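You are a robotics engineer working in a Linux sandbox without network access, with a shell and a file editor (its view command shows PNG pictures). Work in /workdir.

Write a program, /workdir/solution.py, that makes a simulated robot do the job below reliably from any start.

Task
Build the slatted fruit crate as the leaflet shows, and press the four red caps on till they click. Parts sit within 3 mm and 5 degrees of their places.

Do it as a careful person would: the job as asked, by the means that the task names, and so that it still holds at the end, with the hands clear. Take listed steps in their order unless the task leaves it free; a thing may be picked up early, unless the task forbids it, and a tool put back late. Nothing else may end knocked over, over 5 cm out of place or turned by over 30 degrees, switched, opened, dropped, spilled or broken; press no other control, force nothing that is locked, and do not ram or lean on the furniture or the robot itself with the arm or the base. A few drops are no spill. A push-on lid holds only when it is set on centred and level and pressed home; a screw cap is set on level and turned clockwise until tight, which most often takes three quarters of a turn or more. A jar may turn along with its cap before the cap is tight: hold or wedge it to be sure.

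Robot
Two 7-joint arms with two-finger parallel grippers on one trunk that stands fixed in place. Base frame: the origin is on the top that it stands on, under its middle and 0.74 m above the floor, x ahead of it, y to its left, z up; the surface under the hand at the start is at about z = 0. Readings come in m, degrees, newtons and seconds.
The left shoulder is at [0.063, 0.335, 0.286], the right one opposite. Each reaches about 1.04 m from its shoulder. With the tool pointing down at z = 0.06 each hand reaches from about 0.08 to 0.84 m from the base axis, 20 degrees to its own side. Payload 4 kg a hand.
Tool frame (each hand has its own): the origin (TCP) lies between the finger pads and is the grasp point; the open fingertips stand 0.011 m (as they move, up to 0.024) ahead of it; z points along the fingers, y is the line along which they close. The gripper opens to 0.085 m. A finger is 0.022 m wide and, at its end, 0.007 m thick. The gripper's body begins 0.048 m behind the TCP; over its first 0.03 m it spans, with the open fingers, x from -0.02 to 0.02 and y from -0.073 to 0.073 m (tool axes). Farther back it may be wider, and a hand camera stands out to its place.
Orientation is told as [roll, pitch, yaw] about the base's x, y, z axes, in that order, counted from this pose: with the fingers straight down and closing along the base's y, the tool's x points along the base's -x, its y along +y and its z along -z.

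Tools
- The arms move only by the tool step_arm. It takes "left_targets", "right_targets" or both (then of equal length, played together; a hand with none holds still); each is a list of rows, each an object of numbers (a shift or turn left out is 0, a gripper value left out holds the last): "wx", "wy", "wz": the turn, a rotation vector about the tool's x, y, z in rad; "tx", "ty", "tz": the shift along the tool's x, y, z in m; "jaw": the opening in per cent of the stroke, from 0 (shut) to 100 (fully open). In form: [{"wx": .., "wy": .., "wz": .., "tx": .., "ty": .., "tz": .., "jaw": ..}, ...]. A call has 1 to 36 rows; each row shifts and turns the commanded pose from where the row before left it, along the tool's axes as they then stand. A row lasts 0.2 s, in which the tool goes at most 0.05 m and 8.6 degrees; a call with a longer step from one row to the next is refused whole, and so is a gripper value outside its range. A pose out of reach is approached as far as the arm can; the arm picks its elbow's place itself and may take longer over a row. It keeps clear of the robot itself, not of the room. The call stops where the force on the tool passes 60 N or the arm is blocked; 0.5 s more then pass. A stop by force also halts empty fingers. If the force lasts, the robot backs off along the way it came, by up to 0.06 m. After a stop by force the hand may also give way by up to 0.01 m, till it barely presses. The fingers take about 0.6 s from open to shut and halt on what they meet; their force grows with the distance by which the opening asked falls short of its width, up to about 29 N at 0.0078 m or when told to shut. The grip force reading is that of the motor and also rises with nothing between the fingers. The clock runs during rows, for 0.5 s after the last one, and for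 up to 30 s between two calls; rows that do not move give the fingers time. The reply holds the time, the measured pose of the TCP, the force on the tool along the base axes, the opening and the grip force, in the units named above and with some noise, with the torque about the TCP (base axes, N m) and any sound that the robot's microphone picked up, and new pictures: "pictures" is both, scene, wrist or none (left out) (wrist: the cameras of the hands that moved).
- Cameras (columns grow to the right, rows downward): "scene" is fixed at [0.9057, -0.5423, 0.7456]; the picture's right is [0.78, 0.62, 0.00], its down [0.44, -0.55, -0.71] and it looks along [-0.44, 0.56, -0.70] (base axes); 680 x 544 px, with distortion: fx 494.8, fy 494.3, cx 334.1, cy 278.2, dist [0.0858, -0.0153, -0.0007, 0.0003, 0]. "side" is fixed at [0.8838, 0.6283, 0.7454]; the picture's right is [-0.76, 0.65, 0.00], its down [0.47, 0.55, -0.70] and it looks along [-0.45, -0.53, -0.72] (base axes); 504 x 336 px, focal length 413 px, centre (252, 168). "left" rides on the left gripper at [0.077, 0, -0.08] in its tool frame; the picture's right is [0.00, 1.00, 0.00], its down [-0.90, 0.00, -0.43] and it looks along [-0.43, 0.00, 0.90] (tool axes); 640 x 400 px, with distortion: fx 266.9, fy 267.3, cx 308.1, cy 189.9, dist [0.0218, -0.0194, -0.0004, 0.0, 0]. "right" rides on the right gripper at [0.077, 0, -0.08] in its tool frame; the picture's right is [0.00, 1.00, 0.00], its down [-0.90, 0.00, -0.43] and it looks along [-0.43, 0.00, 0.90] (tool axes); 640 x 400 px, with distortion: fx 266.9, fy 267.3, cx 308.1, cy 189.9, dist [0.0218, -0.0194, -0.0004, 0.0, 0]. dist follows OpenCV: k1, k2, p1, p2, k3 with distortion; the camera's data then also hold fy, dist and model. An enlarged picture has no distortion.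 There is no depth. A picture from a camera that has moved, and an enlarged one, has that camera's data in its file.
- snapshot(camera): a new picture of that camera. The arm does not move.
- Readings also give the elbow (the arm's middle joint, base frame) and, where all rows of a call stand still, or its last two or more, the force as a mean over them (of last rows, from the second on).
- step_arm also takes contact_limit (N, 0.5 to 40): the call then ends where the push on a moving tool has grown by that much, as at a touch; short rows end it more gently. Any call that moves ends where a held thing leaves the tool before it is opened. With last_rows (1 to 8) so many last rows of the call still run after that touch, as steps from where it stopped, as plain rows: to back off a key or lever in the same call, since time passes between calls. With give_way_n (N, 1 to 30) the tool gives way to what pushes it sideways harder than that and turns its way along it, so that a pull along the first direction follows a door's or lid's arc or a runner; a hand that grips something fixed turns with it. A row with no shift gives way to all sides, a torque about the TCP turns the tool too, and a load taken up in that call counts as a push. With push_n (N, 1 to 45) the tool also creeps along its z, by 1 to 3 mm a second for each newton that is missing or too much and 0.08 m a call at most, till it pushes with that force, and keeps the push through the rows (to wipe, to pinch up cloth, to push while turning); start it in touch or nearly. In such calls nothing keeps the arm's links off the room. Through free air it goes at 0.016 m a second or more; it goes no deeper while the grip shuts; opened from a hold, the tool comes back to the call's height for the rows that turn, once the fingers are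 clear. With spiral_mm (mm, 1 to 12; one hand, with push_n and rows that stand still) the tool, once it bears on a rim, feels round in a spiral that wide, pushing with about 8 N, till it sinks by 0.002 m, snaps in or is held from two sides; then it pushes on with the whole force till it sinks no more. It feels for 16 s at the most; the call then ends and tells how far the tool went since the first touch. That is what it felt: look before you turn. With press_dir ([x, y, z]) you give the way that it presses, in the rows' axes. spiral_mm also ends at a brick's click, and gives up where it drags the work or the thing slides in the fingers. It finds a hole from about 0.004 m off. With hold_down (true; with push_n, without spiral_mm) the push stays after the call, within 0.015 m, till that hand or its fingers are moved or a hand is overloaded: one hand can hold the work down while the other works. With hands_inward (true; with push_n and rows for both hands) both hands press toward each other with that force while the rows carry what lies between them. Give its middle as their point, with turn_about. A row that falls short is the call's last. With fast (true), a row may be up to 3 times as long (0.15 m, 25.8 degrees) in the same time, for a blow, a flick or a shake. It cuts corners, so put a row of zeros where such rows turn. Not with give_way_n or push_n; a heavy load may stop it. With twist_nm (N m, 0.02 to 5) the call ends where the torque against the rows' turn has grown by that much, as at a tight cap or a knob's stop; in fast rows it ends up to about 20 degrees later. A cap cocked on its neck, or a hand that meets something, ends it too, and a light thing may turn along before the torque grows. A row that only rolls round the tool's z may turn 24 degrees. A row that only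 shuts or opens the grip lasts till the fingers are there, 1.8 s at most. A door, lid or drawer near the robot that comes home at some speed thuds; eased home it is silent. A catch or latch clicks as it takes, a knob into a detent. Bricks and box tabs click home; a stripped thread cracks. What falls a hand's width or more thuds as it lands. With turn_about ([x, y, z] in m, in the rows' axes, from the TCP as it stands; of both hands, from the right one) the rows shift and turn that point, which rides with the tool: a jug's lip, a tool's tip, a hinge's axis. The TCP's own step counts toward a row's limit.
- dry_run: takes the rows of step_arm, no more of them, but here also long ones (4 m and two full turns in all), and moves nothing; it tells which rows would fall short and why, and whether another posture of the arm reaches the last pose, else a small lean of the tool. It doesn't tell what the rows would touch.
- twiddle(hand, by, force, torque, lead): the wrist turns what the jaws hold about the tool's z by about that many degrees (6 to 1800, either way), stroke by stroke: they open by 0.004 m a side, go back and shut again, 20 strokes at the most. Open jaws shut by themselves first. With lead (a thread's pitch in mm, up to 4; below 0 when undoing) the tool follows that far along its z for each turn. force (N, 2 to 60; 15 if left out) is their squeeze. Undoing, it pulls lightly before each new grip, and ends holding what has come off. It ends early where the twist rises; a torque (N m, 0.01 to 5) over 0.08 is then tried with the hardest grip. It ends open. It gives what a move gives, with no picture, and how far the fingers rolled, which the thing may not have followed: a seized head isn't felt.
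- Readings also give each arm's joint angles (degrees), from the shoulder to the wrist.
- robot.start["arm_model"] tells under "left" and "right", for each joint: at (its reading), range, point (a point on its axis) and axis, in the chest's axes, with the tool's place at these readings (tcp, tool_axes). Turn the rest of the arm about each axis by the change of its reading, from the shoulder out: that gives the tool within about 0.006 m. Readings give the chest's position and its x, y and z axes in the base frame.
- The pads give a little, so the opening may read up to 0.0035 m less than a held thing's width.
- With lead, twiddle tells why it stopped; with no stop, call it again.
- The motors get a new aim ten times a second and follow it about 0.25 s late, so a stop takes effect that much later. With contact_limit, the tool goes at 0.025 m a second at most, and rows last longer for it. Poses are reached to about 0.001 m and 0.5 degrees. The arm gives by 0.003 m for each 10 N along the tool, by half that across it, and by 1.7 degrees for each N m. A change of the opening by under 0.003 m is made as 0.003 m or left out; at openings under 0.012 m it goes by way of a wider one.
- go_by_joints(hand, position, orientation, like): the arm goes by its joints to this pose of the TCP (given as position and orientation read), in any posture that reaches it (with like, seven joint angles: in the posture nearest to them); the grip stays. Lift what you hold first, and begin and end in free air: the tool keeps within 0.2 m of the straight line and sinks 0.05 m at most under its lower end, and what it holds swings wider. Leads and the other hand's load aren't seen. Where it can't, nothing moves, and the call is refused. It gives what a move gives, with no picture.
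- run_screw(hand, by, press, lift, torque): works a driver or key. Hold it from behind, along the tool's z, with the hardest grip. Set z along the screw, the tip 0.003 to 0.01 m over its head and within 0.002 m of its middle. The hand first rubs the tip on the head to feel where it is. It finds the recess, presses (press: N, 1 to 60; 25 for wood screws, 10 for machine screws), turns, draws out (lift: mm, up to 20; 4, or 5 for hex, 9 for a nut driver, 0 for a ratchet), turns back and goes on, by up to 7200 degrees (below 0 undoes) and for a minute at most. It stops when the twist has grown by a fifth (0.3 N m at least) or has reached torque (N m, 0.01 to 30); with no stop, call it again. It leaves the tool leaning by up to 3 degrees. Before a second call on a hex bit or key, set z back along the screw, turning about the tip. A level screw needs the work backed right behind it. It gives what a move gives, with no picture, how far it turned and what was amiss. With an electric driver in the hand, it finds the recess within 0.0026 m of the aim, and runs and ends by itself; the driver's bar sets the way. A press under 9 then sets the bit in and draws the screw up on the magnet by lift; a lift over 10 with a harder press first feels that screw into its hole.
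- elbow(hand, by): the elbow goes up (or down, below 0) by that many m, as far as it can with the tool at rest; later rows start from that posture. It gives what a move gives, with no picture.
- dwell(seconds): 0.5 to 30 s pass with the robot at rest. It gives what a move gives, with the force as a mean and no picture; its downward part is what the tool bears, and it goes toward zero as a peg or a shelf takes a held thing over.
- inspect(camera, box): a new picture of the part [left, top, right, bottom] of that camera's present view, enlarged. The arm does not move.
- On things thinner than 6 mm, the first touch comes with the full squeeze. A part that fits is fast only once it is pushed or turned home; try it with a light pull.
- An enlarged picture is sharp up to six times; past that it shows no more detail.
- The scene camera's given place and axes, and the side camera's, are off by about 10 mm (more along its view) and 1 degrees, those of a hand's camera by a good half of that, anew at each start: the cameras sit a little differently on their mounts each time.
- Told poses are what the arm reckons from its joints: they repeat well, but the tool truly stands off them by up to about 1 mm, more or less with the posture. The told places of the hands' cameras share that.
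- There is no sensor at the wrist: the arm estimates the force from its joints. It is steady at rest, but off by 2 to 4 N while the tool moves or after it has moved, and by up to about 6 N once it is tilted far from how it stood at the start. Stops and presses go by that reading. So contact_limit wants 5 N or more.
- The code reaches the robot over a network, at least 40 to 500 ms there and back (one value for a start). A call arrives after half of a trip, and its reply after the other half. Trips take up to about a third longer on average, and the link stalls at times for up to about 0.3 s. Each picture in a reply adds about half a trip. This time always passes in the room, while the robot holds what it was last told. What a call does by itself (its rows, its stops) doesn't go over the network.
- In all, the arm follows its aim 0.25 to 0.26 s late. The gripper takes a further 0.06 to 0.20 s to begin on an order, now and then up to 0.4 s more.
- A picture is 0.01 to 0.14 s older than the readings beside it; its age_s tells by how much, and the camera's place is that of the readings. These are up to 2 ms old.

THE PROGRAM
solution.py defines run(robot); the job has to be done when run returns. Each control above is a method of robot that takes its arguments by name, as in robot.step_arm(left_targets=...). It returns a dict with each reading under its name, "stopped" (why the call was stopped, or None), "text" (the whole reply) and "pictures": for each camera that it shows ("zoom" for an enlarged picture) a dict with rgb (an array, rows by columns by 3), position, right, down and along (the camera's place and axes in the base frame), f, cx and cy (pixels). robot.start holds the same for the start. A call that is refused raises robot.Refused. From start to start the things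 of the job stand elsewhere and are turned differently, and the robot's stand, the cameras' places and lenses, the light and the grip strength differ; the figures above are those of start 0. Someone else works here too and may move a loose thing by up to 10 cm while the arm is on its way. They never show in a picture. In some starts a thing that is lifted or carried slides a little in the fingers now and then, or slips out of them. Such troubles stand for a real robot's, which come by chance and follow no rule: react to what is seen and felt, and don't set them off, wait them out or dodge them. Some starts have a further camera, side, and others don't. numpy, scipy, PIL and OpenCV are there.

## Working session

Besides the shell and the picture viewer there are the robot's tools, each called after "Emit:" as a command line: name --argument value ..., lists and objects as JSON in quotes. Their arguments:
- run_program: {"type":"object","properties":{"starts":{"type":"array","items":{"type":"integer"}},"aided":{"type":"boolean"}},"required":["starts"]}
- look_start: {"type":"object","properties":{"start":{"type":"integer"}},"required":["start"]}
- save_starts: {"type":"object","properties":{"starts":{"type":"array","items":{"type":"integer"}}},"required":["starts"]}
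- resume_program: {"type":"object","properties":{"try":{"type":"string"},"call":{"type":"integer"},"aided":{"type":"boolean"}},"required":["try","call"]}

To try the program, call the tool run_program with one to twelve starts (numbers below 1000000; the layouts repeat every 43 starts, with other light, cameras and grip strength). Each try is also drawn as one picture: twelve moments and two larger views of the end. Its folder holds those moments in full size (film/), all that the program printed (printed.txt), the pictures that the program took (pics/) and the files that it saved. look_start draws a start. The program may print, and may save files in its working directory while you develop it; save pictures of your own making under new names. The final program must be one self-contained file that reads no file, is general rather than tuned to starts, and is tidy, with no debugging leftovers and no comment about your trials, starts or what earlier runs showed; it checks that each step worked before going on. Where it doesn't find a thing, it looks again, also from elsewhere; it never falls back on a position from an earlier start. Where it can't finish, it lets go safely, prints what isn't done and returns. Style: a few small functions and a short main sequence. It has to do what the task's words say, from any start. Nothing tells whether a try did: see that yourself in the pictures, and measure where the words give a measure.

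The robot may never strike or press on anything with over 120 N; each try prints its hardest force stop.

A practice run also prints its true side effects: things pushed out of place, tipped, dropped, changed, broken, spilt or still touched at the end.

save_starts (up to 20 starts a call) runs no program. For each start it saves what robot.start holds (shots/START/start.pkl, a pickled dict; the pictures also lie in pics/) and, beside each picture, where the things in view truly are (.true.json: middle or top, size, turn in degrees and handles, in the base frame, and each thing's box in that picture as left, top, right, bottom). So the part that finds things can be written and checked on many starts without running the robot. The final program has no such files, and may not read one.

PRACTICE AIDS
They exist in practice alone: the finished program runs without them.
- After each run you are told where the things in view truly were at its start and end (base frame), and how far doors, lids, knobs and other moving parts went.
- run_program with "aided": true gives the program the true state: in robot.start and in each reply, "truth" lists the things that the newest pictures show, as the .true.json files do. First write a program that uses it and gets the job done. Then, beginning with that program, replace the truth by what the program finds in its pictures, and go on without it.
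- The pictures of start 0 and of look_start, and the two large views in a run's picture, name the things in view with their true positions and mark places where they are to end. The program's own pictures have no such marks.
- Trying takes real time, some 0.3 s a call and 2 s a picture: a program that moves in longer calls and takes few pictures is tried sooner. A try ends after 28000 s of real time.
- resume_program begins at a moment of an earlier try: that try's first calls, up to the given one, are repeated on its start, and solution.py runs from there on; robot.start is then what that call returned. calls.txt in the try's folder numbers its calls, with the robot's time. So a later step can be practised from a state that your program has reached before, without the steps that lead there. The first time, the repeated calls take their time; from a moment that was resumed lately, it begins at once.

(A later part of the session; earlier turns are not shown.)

Emit:
run_program --starts '[59,57,72,102,86,87,89,90,91,92,93,94]'

```text
start 59: the program ran to its end; ended at 2126 s after 893 calls; force stops 0; side effects: none; picture: runs/030_start59/film.png
truly, at the start (base frame, m): crate bottom frame middle [0.562, -0.058, 0.01], turned -13.0 degrees; floor slat middle [0.623, -0.406, 0.02], turned 90.0 degrees; corner post middle [0.555, 0.115, 0.052], turned 107.0 degrees; long side slat middle [0.51, -0.325, 0.028], turned 90.0 degrees; green end slat middle [0.509, 0.23, 0.028], turned 90.0 degrees; floor slat middle [0.623, -0.352, 0.02], turned 90.0 degrees; corner post middle [0.585, 0.204, 0.062], turned 90.0 degrees; long side slat middle [0.475, -0.325, 0.028], turned 90.0 degrees; green end slat middle [0.475, 0.23, 0.028], turned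 90.0 degrees; floor slat middle [0.623, -0.298, 0.02], turned 90.0 degrees; corner post middle [0.546, 0.217, 0.021], turned -97.0 degrees; long side slat middle [0.44, -0.325, 0.028], turned 90.0 degrees; green end slat middle [0.44, 0.23, 0.028], turned 90.0 degrees; floor slat middle [0.623, -0.244, 0.02], turned 90.0 degrees; corner post middle [0.58, 0.344, 0.052], turned -109.0 degrees; long side slat middle [0.405, -0.325, 0.028], turned 90.0 degrees
truly, at the end (base frame, m): crate bottom frame middle [0.562, -0.058, 0.01], turned -12.0 degrees; floor slat middle [0.636, -0.075, 0.016], turned 168.0 degrees; corner post middle [0.657, -0.168, 0.058], turned 78.0 degrees; long side slat middle [0.544, -0.144, 0.08], turned 168.0 degrees; green end slat middle [0.451, -0.034, 0.08], turned 78.0 degrees; floor slat middle [0.587, -0.064, 0.016], turned 168.0 degrees; corner post middle [0.469, 0.051, 0.058], turned 78.0 degrees; long side slat middle [0.545, -0.143, 0.04], turned -12.0 degrees; green end slat middle [0.676, -0.083, 0.08], turned 78.0 degrees; floor slat middle [0.538, -0.054, 0.016], turned 167.0 degrees; corner post middle [0.432, -0.119, 0.058], turned 167.0 degrees; long side slat middle [0.581, 0.026, 0.08], turned 168.0 degrees; green end slat middle [0.451, -0.034, 0.04], turned 78.0 degrees; floor slat middle [0.49, -0.042, 0.016], turned 168.0 degrees; corner post middle [0.693, 0.002, 0.058], turned -101.0 degrees; long side slat middle [0.581, 0.026, 0.04], turned -12.0 degrees
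Setback: the floor slat slipped out of the fingers
Setback: the long slat slipped out of the fingers
Setback: the long slat slipped out of the fingers

start 57: the program ran to its end; ended at 1990 s after 866 calls; force stops 0; side effects: none; picture: runs/030_start57/film.png
truly, at the start (base frame, m): crate bottom frame middle [0.511, -0.158, 0.01], turned 89.0 degrees; floor slat middle [0.62, -0.508, 0.02], turned 90.0 degrees; corner post middle [0.638, 0.03, 0.06], turned 75.0 degrees; long side slat middle [0.507, -0.427, 0.028], turned 90.0 degrees; green end slat middle [0.501, 0.125, 0.028], turned 89.0 degrees; floor slat middle [0.62, -0.454, 0.02], turned 90.0 degrees; corner post middle [0.567, 0.286, 0.013], turned -27.0 degrees; long side slat middle [0.472, -0.427, 0.028], turned 90.0 degrees; green end slat middle [0.466, 0.125, 0.028], turned 89.0 degrees; floor slat middle [0.619, -0.4, 0.02], turned 90.0 degrees; corner post middle [0.673, 0.259, 0.052], turned 30.0 degrees; long side slat middle [0.437, -0.427, 0.028], turned 90.0 degrees; green end slat middle [0.431, 0.126, 0.028], turned 89.0 degrees; floor slat middle [0.619, -0.346, 0.02], turned 90.0 degrees; corner post middle [0.533, 0.109, 0.06], turned -5.0 degrees; long side slat middle [0.402, -0.428, 0.028], turned 90.0 degrees
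truly, at the end (base frame, m): crate bottom frame middle [0.511, -0.158, 0.01], turned 89.0 degrees; floor slat middle [0.509, -0.233, 0.016], turned 89.0 degrees; corner post middle [0.422, -0.27, 0.058], turned 89.0 degrees; long side slat middle [0.425, -0.155, 0.08], turned -92.0 degrees; green end slat middle [0.514, -0.043, 0.08], turned 179.0 degrees; floor slat middle [0.511, -0.183, 0.016], turned 88.0 degrees; corner post middle [0.427, -0.04, 0.058], turned 179.0 degrees; long side slat middle [0.599, -0.16, 0.08], turned -91.0 degrees; green end slat middle [0.509, -0.272, 0.08], turned -1.0 degrees; floor slat middle [0.512, -0.133, 0.016], turned 88.0 degrees; corner post middle [0.601, -0.045, 0.058], turned -2.0 degrees; long side slat middle [0.424, -0.155, 0.04], turned -91.0 degrees; green end slat middle [0.514, -0.042, 0.04], turned -2.0 degrees; floor slat middle [0.513, -0.083, 0.016], turned 89.0 degrees; corner post middle [0.596, -0.275, 0.058], turned -1.0 degrees; long side slat middle [0.599, -0.16, 0.04], turned -91.0 degrees
Setback: the post slipped out of the fingers

start 72: the program ran to its end; ended at 2131 s after 925 calls; force stops 0; side effects: none; picture: runs/030_start72/film.png
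truly, at the start (base frame, m): crate bottom frame middle [0.476, 0.03, 0.01], turned 91.0 degrees; floor slat middle [0.623, -0.356, 0.02], turned 90.0 degrees; corner post middle [0.619, 0.112, 0.013], turned 172.0 degrees; long side slat middle [0.51, -0.275, 0.028], turned 90.0 degrees; green end slat middle [0.51, 0.28, 0.028], turned 90.0 degrees; floor slat middle [0.623, -0.302, 0.02], turned 90.0 degrees; corner post middle [0.547, 0.251, 0.06], turned 3.0 degrees; long side slat middle [0.475, -0.275, 0.028], turned 90.0 degrees; green end slat middle [0.475, 0.28, 0.028], turned 90.0 degrees; floor slat middle [0.623, -0.248, 0.02], turned 90.0 degrees; corner post middle [0.739, 0.25, 0.013], turned 159.0 degrees; long side slat middle [0.44, -0.275, 0.028], turned 90.0 degrees; green end slat middle [0.44, 0.28, 0.028], turned 90.0 degrees; floor slat middle [0.623, -0.194, 0.02], turned 90.0 degrees; corner post middle [0.533, 0.45, 0.013], turned -65.0 degrees; long side slat middle [0.405, -0.275, 0.028], turned 90.0 degrees
truly, at the end (base frame, m): crate bottom frame middle [0.476, 0.03, 0.01], turned 90.0 degrees; floor slat middle [0.476, 0.105, 0.016], turned 90.0 degrees; corner post middle [0.563, 0.146, 0.058], turned -90.0 degrees; long side slat middle [0.39, 0.03, 0.08], turned 91.0 degrees; green end slat middle [0.476, 0.145, 0.08], turned -180.0 degrees; floor slat middle [0.476, 0.056, 0.016], turned 90.0 degrees; corner post middle [0.565, -0.084, 0.058], turned 0.0 degrees; long side slat middle [0.563, 0.031, 0.08], turned 90.0 degrees; green end slat middle [0.478, -0.084, 0.08], turned -180.0 degrees; floor slat middle [0.477, 0.006, 0.016], turned 90.0 degrees; corner post middle [0.389, 0.145, 0.058], turned 1.0 degrees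; long side slat middle [0.39, 0.03, 0.04], turned 91.0 degrees; green end slat middle [0.476, 0.145, 0.04], turned -180.0 degrees; floor slat middle [0.477, -0.045, 0.016], turned 91.0 degrees; corner post middle [0.391, -0.085, 0.058], turned 91.0 degrees; long side slat middle [0.563, 0.031, 0.04], turned 90.0 degrees
Setback: the long slat slipped out of the fingers
Setback: the cap is no longer where it was

start 102: the program ran to its end; ended at 1909 s after 844 calls; force stops 0; side effects: none; picture: runs/030_start102/film.png
truly, at the start (base frame, m): crate bottom frame middle [0.562, -0.058, 0.01], turned -13.0 degrees; floor slat middle [0.623, -0.406, 0.02], turned 90.0 degrees; corner post middle [0.555, 0.115, 0.052], turned 107.0 degrees; long side slat middle [0.51, -0.325, 0.028], turned 90.0 degrees; green end slat middle [0.509, 0.23, 0.028], turned 90.0 degrees; floor slat middle [0.623, -0.352, 0.02], turned 90.0 degrees; corner post middle [0.585, 0.204, 0.062], turned 90.0 degrees; long side slat middle [0.475, -0.325, 0.028], turned 90.0 degrees; green end slat middle [0.475, 0.23, 0.028], turned 90.0 degrees; floor slat middle [0.623, -0.298, 0.02], turned 90.0 degrees; corner post middle [0.546, 0.217, 0.021], turned -97.0 degrees; long side slat middle [0.44, -0.325, 0.028], turned 90.0 degrees; green end slat middle [0.44, 0.23, 0.028], turned 90.0 degrees; floor slat middle [0.623, -0.244, 0.02], turned 90.0 degrees; corner post middle [0.58, 0.344, 0.052], turned -109.0 degrees; long side slat middle [0.405, -0.325, 0.028], turned 90.0 degrees
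truly, at the end (base frame, m): crate bottom frame middle [0.562, -0.059, 0.01], turned -13.0 degrees; floor slat middle [0.489, -0.042, 0.016], turned 167.0 degrees; corner post middle [0.656, -0.168, 0.058], turned 77.0 degrees; long side slat middle [0.58, 0.026, 0.08], turned -12.0 degrees; green end slat middle [0.675, -0.084, 0.08], turned 78.0 degrees; floor slat middle [0.538, -0.053, 0.016], turned 168.0 degrees; corner post middle [0.431, -0.118, 0.058], turned 77.0 degrees; long side slat middle [0.543, -0.143, 0.08], turned -13.0 degrees; green end slat middle [0.45, -0.034, 0.08], turned 77.0 degrees; floor slat middle [0.586, -0.064, 0.016], turned 167.0 degrees; corner post middle [0.693, 0.001, 0.058], turned 168.0 degrees; long side slat middle [0.581, 0.026, 0.04], turned -13.0 degrees; green end slat middle [0.674, -0.083, 0.04], turned 77.0 degrees; floor slat middle [0.635, -0.075, 0.016], turned 167.0 degrees; corner post middle [0.469, 0.051, 0.058], turned -102.0 degrees; long side slat middle [0.543, -0.143, 0.04], turned -13.0 degrees
Setback: the cap slipped out of the fingers

start 86: the program ran to its end; ended at 2189 s after 881 calls; force stops 0; side effects: none; picture: runs/030_start86/film.png
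truly, at the start (base frame, m): crate bottom frame middle [0.461, 0.019, 0.01], turned 100.0 degrees; floor slat middle [0.573, -0.356, 0.02], turned 90.0 degrees; corner post middle [0.631, 0.211, 0.021], turned -5.0 degrees; long side slat middle [0.46, -0.275, 0.028], turned 90.0 degrees; green end slat middle [0.46, 0.28, 0.028], turned 90.0 degrees; floor slat middle [0.573, -0.302, 0.02], turned 90.0 degrees; corner post middle [0.505, 0.288, 0.06], turned -84.0 degrees; long side slat middle [0.425, -0.275, 0.028], turned 90.0 degrees; green end slat middle [0.425, 0.28, 0.028], turned 90.0 degrees; floor slat middle [0.573, -0.248, 0.02], turned 90.0 degrees; corner post middle [0.599, 0.409, 0.052], turned -133.0 degrees; long side slat middle [0.39, -0.275, 0.028], turned 90.0 degrees; green end slat middle [0.39, 0.28, 0.028], turned 90.0 degrees; floor slat middle [0.573, -0.194, 0.02], turned 90.0 degrees; corner post middle [0.546, 0.391, 0.052], turned -179.0 degrees; long side slat middle [0.355, -0.275, 0.028], turned 90.0 degrees
truly, at the end (base frame, m): crate bottom frame middle [0.461, 0.018, 0.01], turned 100.0 degrees; floor slat middle [0.448, 0.093, 0.016], turned 100.0 degrees; corner post middle [0.394, -0.109, 0.058], turned -171.0 degrees; long side slat middle [0.376, 0.004, 0.08], turned 100.0 degrees; green end slat middle [0.442, 0.131, 0.08], turned -170.0 degrees; floor slat middle [0.457, 0.043, 0.016], turned 100.0 degrees; corner post middle [0.566, -0.081, 0.058], turned -171.0 degrees; long side slat middle [0.547, 0.032, 0.04], turned 100.0 degrees; green end slat middle [0.48, -0.095, 0.04], turned -170.0 degrees; floor slat middle [0.473, -0.056, 0.016], turned 100.0 degrees; corner post middle [0.528, 0.146, 0.058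], turned -170.0 degrees; long side slat middle [0.547, 0.033, 0.08], turned 100.0 degrees; green end slat middle [0.48, -0.096, 0.08], turned -171.0 degrees; floor slat middle [0.465, -0.006, 0.016], turned 99.0 degrees; corner post middle [0.356, 0.117, 0.058], turned -170.0 degrees; long side slat middle [0.376, 0.004, 0.04], turned 100.0 degrees
Setback: the post slipped out of the fingers

start 87: the program ran to its end; ended at 2494 s after 900 calls; force stops 0; side effects: none; picture: runs/030_start87/film.png
truly, at the start (base frame, m): crate bottom frame middle [0.443, 0.01, 0.01], turned 91.0 degrees; floor slat middle [0.562, -0.353, 0.02], turned 90.0 degrees; corner post middle [0.494, 0.127, 0.033], turned -155.0 degrees; long side slat middle [0.449, -0.272, 0.028], turned 90.0 degrees; green end slat middle [0.46, 0.28, 0.028], turned 90.0 degrees; floor slat middle [0.562, -0.299, 0.02], turned 90.0 degrees; corner post middle [0.499, 0.394, 0.052], turned 19.0 degrees; long side slat middle [0.414, -0.273, 0.028], turned 90.0 degrees; green end slat middle [0.425, 0.28, 0.028], turned 90.0 degrees; floor slat middle [0.562, -0.245, 0.02], turned 90.0 degrees; corner post middle [0.535, 0.306, 0.062], turned 90.0 degrees; long side slat middle [0.379, -0.273, 0.028], turned 90.0 degrees; green end slat middle [0.39, 0.28, 0.028], turned 90.0 degrees; floor slat middle [0.561, -0.191, 0.02], turned 90.0 degrees; corner post middle [0.563, 0.395, 0.052], turned 85.0 degrees; long side slat middle [0.344, -0.273, 0.028], turned 90.0 degrees
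truly, at the end (base frame, m): crate bottom frame middle [0.444, 0.01, 0.01], turned 91.0 degrees; floor slat middle [0.445, -0.064, 0.016], turned 91.0 degrees; corner post middle [0.533, -0.103, 0.058], turned -179.0 degrees; long side slat middle [0.531, 0.012, 0.08], turned 91.0 degrees; green end slat middle [0.446, -0.104, 0.08], turned -179.0 degrees; floor slat middle [0.444, -0.015, 0.016], turned 91.0 degrees; corner post middle [0.53, 0.126, 0.058], turned 1.0 degrees; long side slat middle [0.531, 0.012, 0.04], turned 91.0 degrees; green end slat middle [0.443, 0.125, 0.08], turned -179.0 degrees; floor slat middle [0.444, 0.035, 0.016], turned 91.0 degrees; corner post middle [0.359, -0.106, 0.058], turned 91.0 degrees; long side slat middle [0.358, 0.009, 0.08], turned 91.0 degrees; green end slat middle [0.445, -0.105, 0.04], turned -179.0 degrees; floor slat middle [0.443, 0.085, 0.016], turned 91.0 degrees; corner post middle [0.356, 0.124, 0.058], turned 91.0 degrees; long side slat middle [0.358, 0.009, 0.04], turned 91.0 degrees
Setback: there is no way to get a floor slat to its seat
Setback: the post slipped out of the fingers

start 89: the program ran to its end; ended at 2107 s after 908 calls; force stops 0; side effects: none; picture: runs/030_start89/film.png
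truly, at the start (base frame, m): crate bottom frame middle [0.495, -0.084, 0.01], turned -85.0 degrees; floor slat middle [0.569, -0.447, 0.02], turned 88.0 degrees; corner post middle [0.6, 0.106, 0.06], turned -76.0 degrees; long side slat middle [0.458, -0.362, 0.028], turned 88.0 degrees; green end slat middle [0.459, 0.18, 0.028], turned 90.0 degrees; floor slat middle [0.57, -0.393, 0.02], turned 88.0 degrees; corner post middle [0.623, 0.318, 0.052], turned -179.0 degrees; long side slat middle [0.424, -0.361, 0.028], turned 88.0 degrees; green end slat middle [0.425, 0.18, 0.028], turned 90.0 degrees; floor slat middle [0.572, -0.339, 0.02], turned 88.0 degrees; corner post middle [0.476, 0.216, 0.053], turned 123.0 degrees; long side slat middle [0.389, -0.36, 0.028], turned 88.0 degrees; green end slat middle [0.39, 0.18, 0.028], turned 90.0 degrees; floor slat middle [0.574, -0.285, 0.02], turned 88.0 degrees; corner post middle [0.579, 0.308, 0.052], turned -88.0 degrees; long side slat middle [0.354, -0.359, 0.028], turned 88.0 degrees
truly, at the end (base frame, m): crate bottom frame middle [0.495, -0.084, 0.01], turned -85.0 degrees; floor slat middle [0.502, -0.159, 0.016], turned 95.0 degrees; corner post middle [0.592, -0.191, 0.058], turned -85.0 degrees; long side slat middle [0.583, -0.077, 0.08], turned 95.0 degrees; green end slat middle [0.485, 0.03, 0.04], turned -175.0 degrees; floor slat middle [0.497, -0.109, 0.016], turned 95.0 degrees; corner post middle [0.572, 0.038, 0.058], turned -175.0 degrees; long side slat middle [0.409, -0.092, 0.08], turned 95.0 degrees; green end slat middle [0.506, -0.199, 0.08], turned 5.0 degrees; floor slat middle [0.493, -0.06, 0.016], turned 95.0 degrees; corner post middle [0.398, 0.023, 0.058], turned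 95.0 degrees; long side slat middle [0.409, -0.093, 0.04], turned 95.0 degrees; green end slat middle [0.485, 0.03, 0.08], turned -175.0 degrees; floor slat middle [0.488, -0.01, 0.016], turned 95.0 degrees; corner post middle [0.419, -0.206, 0.058], turned -85.0 degrees; long side slat middle [0.582, -0.076, 0.04], turned 95.0 degrees
Setback: the left arm did not get through
Setback: it found no way there; nothing moved
Setback: the left arm did not get through
Setback: the green slat slipped out of the fingers

start 90: the program ran to its end; ended at 2298 s after 943 calls; force stops 0; side effects: none; picture: runs/030_start90/film.png
truly, at the start (base frame, m): crate bottom frame middle [0.502, -0.139, 0.01], turned 92.0 degrees; floor slat middle [0.615, -0.506, 0.02], turned 88.0 degrees; corner post middle [0.576, 0.043, 0.062], turned 88.0 degrees; long side slat middle [0.505, -0.421, 0.028], turned 88.0 degrees; green end slat middle [0.503, 0.123, 0.028], turned 88.0 degrees; floor slat middle [0.617, -0.452, 0.02], turned 88.0 degrees; corner post middle [0.645, 0.258, 0.052], turned -9.0 degrees; long side slat middle [0.471, -0.419, 0.028], turned 88.0 degrees; green end slat middle [0.468, 0.124, 0.028], turned 88.0 degrees; floor slat middle [0.619, -0.398, 0.02], turned 88.0 degrees; corner post middle [0.54, 0.14, 0.06], turned 143.0 degrees; long side slat middle [0.436, -0.418, 0.028], turned 88.0 degrees; green end slat middle [0.433, 0.125, 0.028], turned 88.0 degrees; floor slat middle [0.622, -0.344, 0.02], turned 88.0 degrees; corner post middle [0.581, 0.199, 0.062], turned 88.0 degrees; long side slat middle [0.401, -0.417, 0.028], turned 88.0 degrees
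truly, at the end (base frame, m): crate bottom frame middle [0.502, -0.139, 0.01], turned 92.0 degrees; floor slat middle [0.5, -0.064, 0.016], turned 92.0 degrees; corner post middle [0.593, -0.251, 0.058], turned 92.0 degrees; long side slat middle [0.416, -0.141, 0.08], turned -88.0 degrees; green end slat middle [0.499, -0.024, 0.08], turned 2.0 degrees; floor slat middle [0.501, -0.114, 0.016], turned 92.0 degrees; corner post middle [0.412, -0.026, 0.058], turned 2.0 degrees; long side slat middle [0.59, -0.136, 0.08], turned -88.0 degrees; green end slat middle [0.507, -0.253, 0.08], turned 2.0 degrees; floor slat middle [0.503, -0.164, 0.016], turned 92.0 degrees; corner post middle [0.419, -0.256, 0.058], turned 92.0 degrees; long side slat middle [0.416, -0.141, 0.04], turned -88.0 degrees; green end slat middle [0.499, -0.023, 0.04], turned 2.0 degrees; floor slat middle [0.504, -0.214, 0.016], turned 92.0 degrees; corner post middle [0.586, -0.021, 0.058], turned 92.0 degrees; long side slat middle [0.589, -0.136, 0.04], turned -88.0 degrees
Setback: the cap is no longer where it was
Setback: the cap slipped out of the fingers
Setback: the left arm did not get through

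start 91: the program ran to its end; ended at 2261 s after 906 calls; force stops 0; side effects: none; picture: runs/030_start91/film.png
truly, at the start (base frame, m): crate bottom frame middle [0.555, 0.006, 0.01], turned 19.0 degrees; floor slat middle [0.623, -0.356, 0.02], turned 90.0 degrees; corner post middle [0.552, 0.197, 0.06], turned 95.0 degrees; long side slat middle [0.51, -0.275, 0.028], turned 90.0 degrees; green end slat middle [0.51, 0.28, 0.028], turned 90.0 degrees; floor slat middle [0.623, -0.302, 0.02], turned 90.0 degrees; corner post middle [0.585, 0.254, 0.062], turned 90.0 degrees; long side slat middle [0.475, -0.275, 0.028], turned 90.0 degrees; green end slat middle [0.475, 0.28, 0.028], turned 90.0 degrees; floor slat middle [0.623, -0.248, 0.02], turned 90.0 degrees; corner post middle [0.535, 0.394, 0.052], turned 180.0 degrees; long side slat middle [0.44, -0.275, 0.028], turned 90.0 degrees; green end slat middle [0.44, 0.28, 0.028], turned 90.0 degrees; floor slat middle [0.623, -0.194, 0.02], turned 90.0 degrees; corner post middle [0.585, 0.358, 0.062], turned 90.0 degrees; long side slat middle [0.405, -0.275, 0.028], turned 90.0 degrees
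truly, at the end (base frame, m): 
Setback: the floor slat slipped out of the fingers
Setback: the long slat slipped out of the fingers
Setback: the cap is no longer where it was

start 92: the program ran to its end; ended at 1897 s after 828 calls; force stops 0; side effects: none; picture: runs/030_start92/film.png
truly, at the start (base frame, m): crate bottom frame middle [0.47, -0.069, 0.01], turned 89.0 degrees; floor slat middle [0.607, -0.451, 0.02], turned 87.0 degrees; corner post middle [0.609, 0.07, 0.052], turned 11.0 degrees; long side slat middle [0.499, -0.364, 0.028], turned 87.0 degrees; green end slat middle [0.509, 0.18, 0.028], turned 90.0 degrees; floor slat middle [0.61, -0.397, 0.02], turned 87.0 degrees; corner post middle [0.544, 0.195, 0.06], turned 4.0 degrees; long side slat middle [0.464, -0.362, 0.028], turned 87.0 degrees; green end slat middle [0.475, 0.18, 0.028], turned 90.0 degrees; floor slat middle [0.613, -0.343, 0.02], turned 87.0 degrees; corner post middle [0.523, 0.157, 0.05], turned 0.0 degrees; long side slat middle [0.429, -0.359, 0.028], turned 87.0 degrees; green end slat middle [0.44, 0.18, 0.028], turned 90.0 degrees; floor slat middle [0.616, -0.289, 0.02], turned 87.0 degrees; corner post middle [0.617, 0.228, 0.06], turned 8.0 degrees; long side slat middle [0.394, -0.357, 0.028], turned 87.0 degrees
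truly, at the end (base frame, m): crate bottom frame middle [0.471, -0.069, 0.01], turned 89.0 degrees; floor slat middle [0.469, -0.143, 0.016], turned 89.0 degrees; corner post middle [0.556, -0.185, 0.058], turned -1.0 degrees; long side slat middle [0.558, -0.07, 0.08], turned 89.0 degrees; green end slat middle [0.473, 0.046, 0.08], turned 180.0 degrees; floor slat middle [0.471, -0.093, 0.016], turned 89.0 degrees; corner post middle [0.382, -0.183, 0.058], turned -1.0 degrees; long side slat middle [0.385, -0.068, 0.08], turned 89.0 degrees; green end slat middle [0.47, -0.183, 0.08], turned -1.0 degrees; floor slat middle [0.471, -0.044, 0.016], turned 89.0 degrees; corner post middle [0.385, 0.047, 0.058], turned -1.0 degrees; long side slat middle [0.384, -0.068, 0.04], turned 89.0 degrees; green end slat middle [0.472, 0.046, 0.04], turned 179.0 degrees; floor slat middle [0.472, 0.006, 0.016], turned 89.0 degrees; corner post middle [0.559, 0.045, 0.058], turned 0.0 degrees; long side slat middle [0.558, -0.069, 0.04], turned 89.0 degrees
Setback: the cap slipped out of the fingers

start 93: the program ran to its end; ended at 2144 s after 859 calls; force stops 0; side effects: none; picture: runs/030_start93/film.png
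truly, at the start (base frame, m): crate bottom frame middle [0.446, -0.097, 0.01], turned 94.0 degrees; floor slat middle [0.573, -0.456, 0.02], turned 90.0 degrees; corner post middle [0.648, 0.26, 0.06], turned 83.0 degrees; long side slat middle [0.46, -0.375, 0.028], turned 90.0 degrees; green end slat middle [0.46, 0.18, 0.028], turned 90.0 degrees; floor slat middle [0.573, -0.402, 0.02], turned 90.0 degrees; corner post middle [0.535, 0.154, 0.062], turned 90.0 degrees; long side slat middle [0.425, -0.375, 0.028], turned 90.0 degrees; green end slat middle [0.425, 0.18, 0.028], turned 90.0 degrees; floor slat middle [0.573, -0.348, 0.02], turned 90.0 degrees; corner post middle [0.497, 0.162, 0.06], turned 0.0 degrees; long side slat middle [0.39, -0.375, 0.028], turned 90.0 degrees; green end slat middle [0.39, 0.18, 0.028], turned 90.0 degrees; floor slat middle [0.573, -0.294, 0.02], turned 90.0 degrees; corner post middle [0.504, 0.259, 0.06], turned 176.0 degrees; long side slat middle [0.355, -0.375, 0.028], turned 90.0 degrees
truly, at the end (base frame, m): crate bottom frame middle [0.447, -0.096, 0.01], turned 94.0 degrees; floor slat middle [0.441, -0.022, 0.016], turned 94.0 degrees; corner post middle [0.542, -0.204, 0.058], turned 4.0 degrees; long side slat middle [0.534, -0.09, 0.08], turned -86.0 degrees; green end slat middle [0.455, -0.21, 0.08], turned 4.0 degrees; floor slat middle [0.445, -0.071, 0.016], turned 94.0 degrees; corner post middle [0.525, 0.024, 0.058], turned 94.0 degrees; long side slat middle [0.361, -0.103, 0.08], turned -86.0 degrees; green end slat middle [0.438, 0.019, 0.08], turned -176.0 degrees; floor slat middle [0.449, -0.121, 0.016], turned 94.0 degrees; corner post middle [0.352, 0.012, 0.058], turned 5.0 degrees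; long side slat middle [0.534, -0.09, 0.04], turned -86.0 degrees; green end slat middle [0.456, -0.21, 0.04], turned 4.0 degrees; floor slat middle [0.452, -0.171, 0.016], turned 94.0 degrees; corner post middle [0.369, -0.217, 0.058], turned -176.0 degrees; long side slat middle [0.361, -0.102, 0.04], turned -86.0 degrees
Setback: the green slat slipped out of the fingers

start 94: the program ran to its end; ended at 2288 s after 903 calls; force stops 0; side effects: none; picture: runs/030_start94/film.png
truly, at the start (base frame, m): crate bottom frame middle [0.498, -0.046, 0.01], turned 88.0 degrees; floor slat middle [0.623, -0.406, 0.02], turned 90.0 degrees; corner post middle [0.543, 0.103, 0.013], turned 85.0 degrees; long side slat middle [0.51, -0.325, 0.028], turned 90.0 degrees; green end slat middle [0.509, 0.23, 0.028], turned 90.0 degrees; floor slat middle [0.623, -0.352, 0.02], turned 90.0 degrees; corner post middle [0.585, 0.204, 0.062], turned 90.0 degrees; long side slat middle [0.475, -0.325, 0.028], turned 90.0 degrees; green end slat middle [0.475, 0.23, 0.028], turned 90.0 degrees; floor slat middle [0.623, -0.298, 0.02], turned 90.0 degrees; corner post middle [0.523, 0.271, 0.05], turned -180.0 degrees; long side slat middle [0.44, -0.325, 0.028], turned 90.0 degrees; green end slat middle [0.44, 0.23, 0.028], turned 90.0 degrees; floor slat middle [0.623, -0.244, 0.02], turned 90.0 degrees; corner post middle [0.585, 0.308, 0.062], turned 90.0 degrees; long side slat middle [0.405, -0.325, 0.028], turned 90.0 degrees
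truly, at the end (base frame, m): crate bottom frame middle [0.499, -0.046, 0.01], turned 88.0 degrees; floor slat middle [0.496, -0.121, 0.016], turned 88.0 degrees; corner post middle [0.582, -0.164, 0.058], turned -2.0 degrees; long side slat middle [0.586, -0.049, 0.08], turned 88.0 degrees; green end slat middle [0.495, -0.161, 0.08], turned 178.0 degrees; floor slat middle [0.498, -0.071, 0.016], turned 88.0 degrees; corner post middle [0.416, 0.072, 0.058], turned 88.0 degrees; long side slat middle [0.413, -0.043, 0.08], turned 88.0 degrees; green end slat middle [0.503, 0.068, 0.08], turned 178.0 degrees; floor slat middle [0.499, -0.021, 0.016], turned 88.0 degrees; corner post middle [0.408, -0.158, 0.058], turned -92.0 degrees; long side slat middle [0.586, -0.049, 0.04], turned 88.0 degrees; green end slat middle [0.495, -0.162, 0.04], turned 178.0 degrees; floor slat middle [0.501, 0.029, 0.016], turned 88.0 degrees; corner post middle [0.59, 0.066, 0.058], turned 88.0 degrees; long side slat middle [0.413, -0.044, 0.04], turned 88.0 degrees
Setback: the cap slipped out of the fingers
Setback: the cap is no longer where it was
```

```bash
cd /workdir && ./E 030 && grep -H UNTWIST runs/030_*/log.txt
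```

```text
== 030_start57
[212] reply heard: thud
[212] DROPPED post [632.4 30.9 226.4]
[212] SETBACK the post slipped out of the fingers
[866] DONE []
[866] end 2926 real s; cpu 270
== 030_start59
[115] reply heard: thud
[115] DROPPED floor slat [536.1 -53.8 159.5]
[115] SETBACK the floor slat slipped out of the fingers
x2 [442] SETBACK the long slat slipped out of the fingers
[893] DONE []
[893] end 3056 real s; cpu 376
== 030_start72
[473] DROPPED long slat [421.5 -130.6 174.9]
[473] SETBACK the long slat slipped out of the fingers
[848] SETBACK the cap is no longer where it was
[925] DONE []
[925] end 2989 real s; cpu 310
== 030_start86
[217] reply heard: thud
[217] DROPPED post [505. 288.2 226.6]
[217] SETBACK the post slipped out of the fingers
[881] DONE []
[881] end 3079 real s; cpu 313
== 030_start87
[33] MAKE ROOM post [493.35 126.88 33.6 ] 16.14 38
[40] set_down post [608.09 49.23 13.21] 24.44
[45] SETBACK there is no way to get a floor slat to its seat
[294] reply heard: thud
[294] DROPPED post [519.2 270.7 226.5]
[294] SETBACK the post slipped out of the fingers
[859] RETRY
[900] DONE []
[900] end 3448 real s; cpu 373
== 030_start89
x2 [313] SETBACK the left arm did not get through
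[415] reply heard: thud
[415] DROPPED green slat [425.2 127.1 175.2]
[415] SETBACK the green slat slipped out of the fingers
[907] DONE []
[907] end 3081 real s; cpu 378
== 030_start90
[759] SETBACK the cap is no longer where it was
[801] reply heard: thud
[801] DROPPED cap [498. 39.8 162.4]
[801] SETBACK the cap slipped out of the fingers
[843] SETBACK the left arm did not get through
[843] set_down cap [657.74 311.93 17.92] 27.98
[943] DONE []
[943] end 3356 real s; cpu 338
== 030_start91
[149] reply stopped in row 9 (right hand): the held thing left the tool heard: thud
[150] SETBACK the floor slat slipped out of the fingers
[469] DROPPED long slat [611. -64.7 174.7]
[469] SETBACK the long slat slipped out of the fingers
[678] SETBACK the cap is no longer where it was
[906] DONE []
[906] end 3157 real s; cpu 382
== 030_start92
[658] DROPPED cap [644.9 226. 160.7]
[658] SETBACK the cap slipped out of the fingers
[828] DONE []
[828] end 2688 real s; cpu 283
== 030_start93
[354] DROPPED green slat [426.5 -33. 175.5]
[354] SETBACK the green slat slipped out of the fingers
[859] DONE []
[859] end 3085 real s; cpu 287
== 030_start94
[787] reply heard: thud
[787] DROPPED cap [641. 142.4 161. ]
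[787] SETBACK the cap slipped out of the fingers
[825] SETBACK the cap is no longer where it was
[903] DONE []
[903] end 3283 real s; cpu 335
== 030_start102
[716] DROPPED cap [661.8 209.5 130.9]
[716] SETBACK the cap slipped out of the fingers
[844] DONE []
[844] end 2743 real s; cpu 293
runs/030_start59/log.txt:[6 22s] UNTWIST [-18.2  13.4   0.4  70.5  -0.3  96.   18.8]
runs/030_start89/log.txt:[6 22s] UNTWIST [-13.7  11.7  -0.8  72.3   0.5  95.5  12.7]
runs/030_start89/log.txt:[337 762s] UNTWIST [-18.4  12.7  -5.8  71.4   1.1  96.1  13. ]
```

View /workdir/runs/030_start91/film.png

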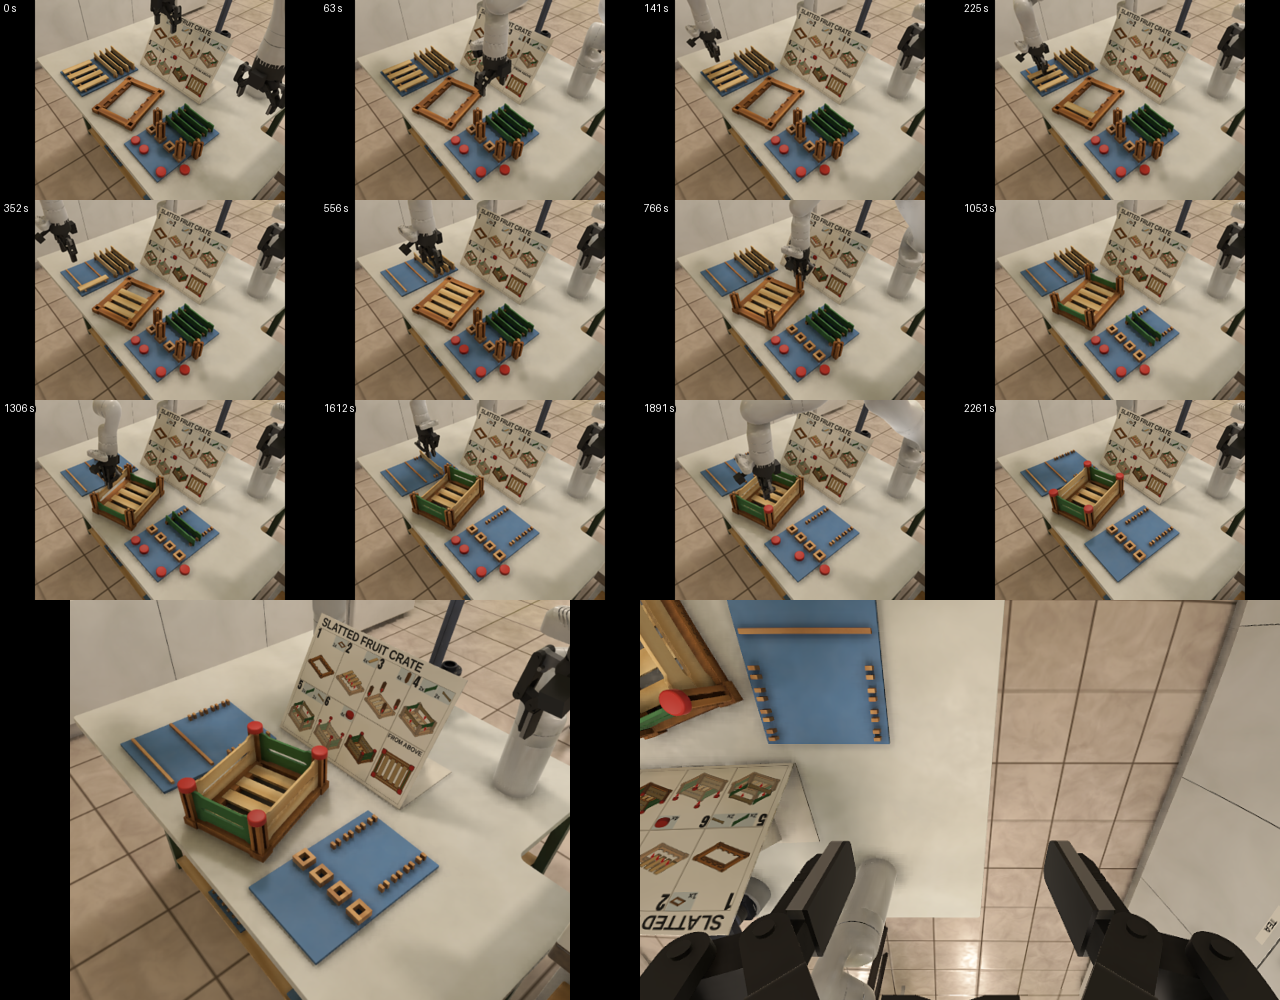

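```bash
cd /workdir && W=220 ./L 030_start89 300 345 'line_up|check|lower|recognise' | head -40; awk '$1<8 || ($1>=296 && $1<=338) {print $1,"|",$2,$3,$4,$5,$6,$7,$8,"|",$16,$17,$18,"| elbow",$22,$23,$24}' runs/030_start89/joints.txt | uniq -f1
```

```text
[311] short left [-5.16 -9.3 0.9 0.12 0.29 -6.4 ] [415.8 -153.36 230. ] -90.0 [-0. 0.]
[312] short left [-5.36 -7.2 0.6 0.12 0.29 -5.8 ] [415.8 -153.36 230. ] -90.0 [-0. 0.]
[313] short left [-5.16 -4.9 0.6 0.6 0.07 -5.3 ] [415.8 -153.36 230. ] -90.0 [-0. 0.]
[313] SETBACK the left arm did not get through
[314] short left [0.9 -1.06 3.6 -0.2 -0.1 0.2 ] [450. 426.64 420. ] 0.0 [-0. -0.]
[327] calibrate right [6.77 -8.67 4. 0.14 0.35 0.17] 0.83
[333] short left [-10.41 -26.19 3.91 -0.34 3.49 -15.91] [408.61 -144.41 190. ] -90.0 [18. 0.]
[334] short left [-10.53 -24.19 3.84 -0.2 3.51 -15.43] [408.61 -144.41 190. ] -90.0 [18. 0.]
[335] short left [-10.03 -22.99 3.78 -0.06 3.53 -14.95] [408.61 -144.41 190. ] -90.0 [18. 0.]
[335] SETBACK the left arm did not get through
[337] UNTWIST [-18.4 12.7 -5.8 71.4 1.1 96.1 13. ]
[338] blue 0.5 3300
[339] blue 0.43 3281
1 | 122.7 -26.8 80.0 98.3 26.5 87.0 134.6 | 0.3857 0.2517 0.3417 | elbow 0.1679 0.4789 0.6638
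2 | 128.4 -4.9 113.0 98.1 4.5 79.9 29.3 | 0.3857 0.2517 0.3418 | elbow 0.0901 0.3451 0.706
4 | 128.3 -4.9 112.9 98.1 4.5 79.9 29.2 | 0.3856 0.2516 0.342 | elbow 0.0901 0.3451 0.706
5 | 126.2 -15.6 127.2 73.6 12.6 96.4 3.2 | 0.4498 0.4214 0.4208 | elbow 0.1369 0.4079 0.6922
6 | -13.7 11.7 -0.8 72.3 0.5 95.5 12.7 | 0.4497 0.4217 0.421 | elbow 0.1419 0.3549 0.698
297 | 4.7 53.2 -59.2 89.8 -143.3 -68.0 104.7 | 0.4038 0.0239 0.1149 | elbow 0.393 0.311 0.542
300 | 4.8 53.3 -59.2 89.7 -143.3 -68.1 104.6 | 0.4036 0.023 0.1145 | elbow 0.3941 0.3111 0.5421
301 | 4.7 53.3 -59.3 89.9 -143.3 -68.0 104.5 | 0.4032 0.0235 0.1146 | elbow 0.3941 0.3111 0.5421
302 | 4.9 53.9 -58.9 90.3 -142.7 -67.2 104.2 | 0.4033 0.0235 0.1069 | elbow 0.3959 0.3101 0.538
303 | 5.0 54.4 -58.6 90.6 -142.2 -66.5 104.0 | 0.4032 0.0236 0.1006 | elbow 0.3988 0.3089 0.5351
304 | 5.0 54.4 -58.5 90.6 -142.2 -66.4 104.0 | 0.4032 0.0235 0.1006 | elbow 0.3988 0.3089 0.5351
305 | 3.8 51.7 -61.2 86.5 -144.8 -72.7 106.2 | 0.4124 0.025 0.1453 | elbow 0.3868 0.3169 0.5508
306 | 20.7 34.1 -38.9 82.0 -158.5 -71.3 28.4 | 0.4162 -0.0135 0.2296 | elbow 0.2801 0.2539 0.636
307 | 20.7 34.1 -38.9 82.0 -158.5 -71.3 28.4 | 0.4162 -0.0135 0.2295 | elbow 0.2801 0.2539 0.636
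309 | 26.8 60.1 -53.2 35.2 -135.8 -96.6 125.6 | 0.5627 -0.0814 0.2287 | elbow 0.387 0.174 0.5
311 | 31.5 76.8 -114.7 54.7 -86.7 -117.3 175.4 | 0.4251 -0.1482 0.2291 | elbow 0.4161 0.129 0.3868
312 | 31.5 76.8 -114.6 55.1 -86.9 -117.3 175.4 | 0.423 -0.148 0.2294 | elbow 0.4159 0.1291 0.3879
313 | 31.6 76.7 -114.4 55.8 -86.9 -117.4 175.3 | 0.4207 -0.1482 0.2294 | elbow 0.415 0.1279 0.3881
314 | -57.2 42.2 -102.5 70.8 -135.1 -112.4 151.6 | 0.4509 0.4277 0.4164 | elbow 0.2002 0.5708 0.602
315 | -57.0 41.8 -102.4 70.3 -135.4 -112.7 151.2 | 0.4503 0.4264 0.4196 | elbow 0.1991 0.568 0.604
316 | -57.0 41.8 -102.4 70.3 -135.4 -112.7 151.2 | 0.4503 0.4264 0.4196 | elbow 0.1991 0.569 0.6039
322 | -57.0 41.8 -102.4 70.3 -135.4 -112.7 151.2 | 0.4504 0.4263 0.4196 | elbow 0.2 0.568 0.6041
324 | -57.0 41.8 -102.4 70.3 -135.4 -112.7 151.2 | 0.4503 0.4265 0.4196 | elbow 0.1989 0.569 0.604
326 | -57.0 41.8 -102.4 70.3 -135.4 -112.7 151.2 | 0.4503 0.4264 0.4196 | elbow 0.1989 0.569 0.604
328 | -57.0 41.8 -102.4 70.3 -135.3 -112.7 151.2 | 0.4504 0.4263 0.4196 | elbow 0.2 0.5679 0.6042
329 | -0.6 37.0 -56.2 99.3 -155.5 -46.7 28.9 | 0.4138 -0.0141 0.1893 | elbow 0.3088 0.3409 0.6249
331 | 23.9 63.5 -61.3 41.1 -128.0 -93.1 121.0 | 0.5644 -0.0841 0.191 | elbow 0.4061 0.1862 0.4791
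333 | 38.5 73.5 -91.0 40.3 -97.1 -117.4 175.1 | 0.4348 -0.1333 0.1895 | elbow 0.3818 0.0891 0.4119
334 | 38.4 73.4 -91.0 40.8 -97.3 -117.4 175.1 | 0.4328 -0.1332 0.1896 | elbow 0.382 0.09 0.412
335 | 38.4 73.4 -91.0 41.1 -97.3 -117.3 175.3 | 0.4316 -0.1337 0.1895 | elbow 0.382 0.09 0.412
336 | -56.6 41.6 -102.1 70.0 -135.2 -112.8 152.0 | 0.4516 0.4259 0.4205 | elbow 0.2001 0.5671 0.6041
337 | -18.4 12.7 -5.8 71.4 1.1 96.1 13.0 | 0.4511 0.426 0.4201 | elbow 0.1452 0.364 0.6958
```

```bash
cd /workdir && W=220 ./L 030_start90 828 900 'line_up|check|lower' | head -40; awk '($1>=834 && $1<=850) {print $1,"|",$2,$3,$4,$5,$6,$7,$8,"|",$16,$17,$18,"| elbow",$22,$23,$24}' runs/030_start90/joints.txt | uniq -f1; sed -n '842,844p' runs/030_start90/calls.txt | cut -c1-300
```

```text
[828] calibrate left [-0.72 7.64 0.39 0.27 -0.1 1.09] 0.8
[828] tray wood tray [539.84 -422.39 -0. ] [1.38]
[828] tray post tray [536.17 122.13 -0. ] [0.55 0.56 0.83 1.37]
[828] recognise cap 0.73 [487.66 11.2 20.08] [0.1 -0.8 -0.6]
[828] all found []
[829] scene [8.4 -8.67 16.05 0.28 -1.17 0.4 ] 0.85
[835] recognise cap 0.88 [489.01 7.89 18.07] [0.18 -0.5 -0.84]
[835] plan 19 19.72 [('left', 48, ([485.7 , 13.06, 38.49]), -81.77, ([-6.33, -8.08])), ('right', 48, ([417.07, -24.57, 128.53]), 16.87, ([-6.97, 22.97]))]
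[839] grasp cap [487.87 8.15 18. ] 0.77
[841] jaw left 35.6 [0.1 0.9 1.8]
[843] reply stopped in row 20 (left hand): the arm was blocked the left upper arm leant on something, up to 51 N hardest press of base, trunk or arm so far: 43 N stops so far: 1
[843] SETBACK the left arm did not get through
[843] set_down cap [657.74 311.93 17.92] 27.98
[844] reply hardest press of base, trunk or arm so far: 43 N stops so far: 1
[845] reply hardest press of base, trunk or arm so far: 43 N stops so far: 1
[846] reply stopped in row 20 (left hand): contact hardest press of base, trunk or arm so far: 43 N stops so far: 1
[847] reply hardest press of base, trunk or arm so far: 43 N stops so far: 1
[848] reply hardest press of base, trunk or arm so far: 43 N stops so far: 1
[849] reply hardest press of base, trunk or arm so far: 43 N stops so far: 1
[850] reply hardest press of base, trunk or arm so far: 43 N stops so far: 1
[852] reply hardest press of base, trunk or arm so far: 43 N stops so far: 1
[854] reply hardest press of base, trunk or arm so far: 43 N stops so far: 1
[856] reply hardest press of base, trunk or arm so far: 43 N stops so far: 1
[858] reply hardest press of base, trunk or arm so far: 43 N stops so far: 1
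[860] reply hardest press of base, trunk or arm so far: 43 N stops so far: 1
[861] calibrate right [-1.04 1.73 -1.74 0.05 0.09 0.01] 0.77
[862] reply hardest press of base, trunk or arm so far: 43 N stops so far: 1
[863] reply hardest press of base, trunk or arm so far: 43 N stops so far: 1
[864] reply hardest press of base, trunk or arm so far: 43 N stops so far: 1
[866] reply hardest press of base, trunk or arm so far: 43 N stops so far: 1
[868] reply hardest press of base, trunk or arm so far: 43 N stops so far: 1
[870] reply hardest press of base, trunk or arm so far: 43 N stops so far: 1
[872] reply hardest press of base, trunk or arm so far: 43 N stops so far: 1
[874] reply hardest press of base, trunk or arm so far: 43 N stops so far: 1
[875] calibrate left [-1.15 8.54 0.54 0.44 -0.03 1. ] 0.83
[875] tray wood tray [540.06 -422.53 -0. ] [0.81 1.37]
[875] tray post tray [559.75 49.66 -0. ] [0.09 0.12 0.1 0.11 0.07 0.1 0.09 0.08 0.13 0.12 0.1 0.09 0.1 0.11 0.09 0.1 0.09 0.1 0.11 0.09 0.1 0.12 0.1 0.1 0.11 0.14 0.09 0.12 0.1 0.11 0.1 0.15 0.08 0.1 0.09 0.11]
[875] recognise cap 0.84 [661.58 313.13 17.5 ] [0.98 -0.17 0.01]
[875] all found []
[876] scene [9.96 -5.67 17.82 0.45 -1.24 0.3 ] 0.79
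834 | 18.8 45.6 -58.3 77.7 38.8 77.3 12.5 | 0.408 -0.0591 0.2104 | elbow 0.3429 0.242 0.5839
836 | 18.8 45.6 -58.3 77.7 38.7 77.3 12.5 | 0.4081 -0.0591 0.2104 | elbow 0.3429 0.242 0.5839
837 | 3.1 43.3 -56.9 94.2 46.2 56.3 8.1 | 0.4788 0.0177 0.1607 | elbow 0.345 0.3228 0.5959
838 | 6.6 48.6 -49.5 99.0 52.9 46.2 2.0 | 0.4784 0.0174 0.0828 | elbow 0.371 0.302 0.5671
840 | 8.8 53.1 -45.8 99.0 57.9 42.2 -2.0 | 0.4852 0.0143 0.0385 | elbow 0.3909 0.2859 0.5421
841 | 8.8 53.1 -45.8 99.1 57.9 42.2 -2.0 | 0.4853 0.0143 0.0387 | elbow 0.3909 0.2859 0.5421
842 | 7.6 50.5 -48.4 98.1 54.4 45.5 0.8 | 0.4846 0.0136 0.0687 | elbow 0.38 0.295 0.557
843 | -38.8 84.5 -95.6 107.5 47.3 32.7 71.7 | 0.4926 0.0226 0.2403 | elbow 0.3781 0.602 0.3328
844 | -1.7 41.4 -7.5 135.9 -7.0 -64.8 38.2 | 0.6367 0.3132 0.1704 | elbow 0.337 0.3439 0.6021
845 | -0.7 63.5 -5.6 131.9 -4.4 -83.0 36.6 | 0.6377 0.3135 0.0532 | elbow 0.4359 0.3398 0.4741
846 | -0.4 67.6 -5.0 129.9 -4.0 -84.9 36.2 | 0.6392 0.3136 0.0284 | elbow 0.449 0.3379 0.4461
847 | -0.5 68.1 -4.9 129.8 -3.6 -86.1 36.1 | 0.64 0.3135 0.03 | elbow 0.4499 0.338 0.4438
848 | 0.0 68.0 -4.9 138.1 -4.1 -93.9 35.5 | 0.5974 0.3138 0.0457 | elbow 0.45 0.335 0.444
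849 | 16.5 11.2 29.7 74.2 -5.5 96.0 12.1 | 0.4506 0.3711 0.4206 | elbow 0.143 0.3121 0.6979
850 | 16.5 11.3 29.6 74.2 -5.5 95.9 12.1 | 0.4509 0.371 0.4203 | elbow 0.144 0.3119 0.6979
842 2022.5 s step_arm
843 2027.9 s step_arm
844 2039.9 s step_arm
```

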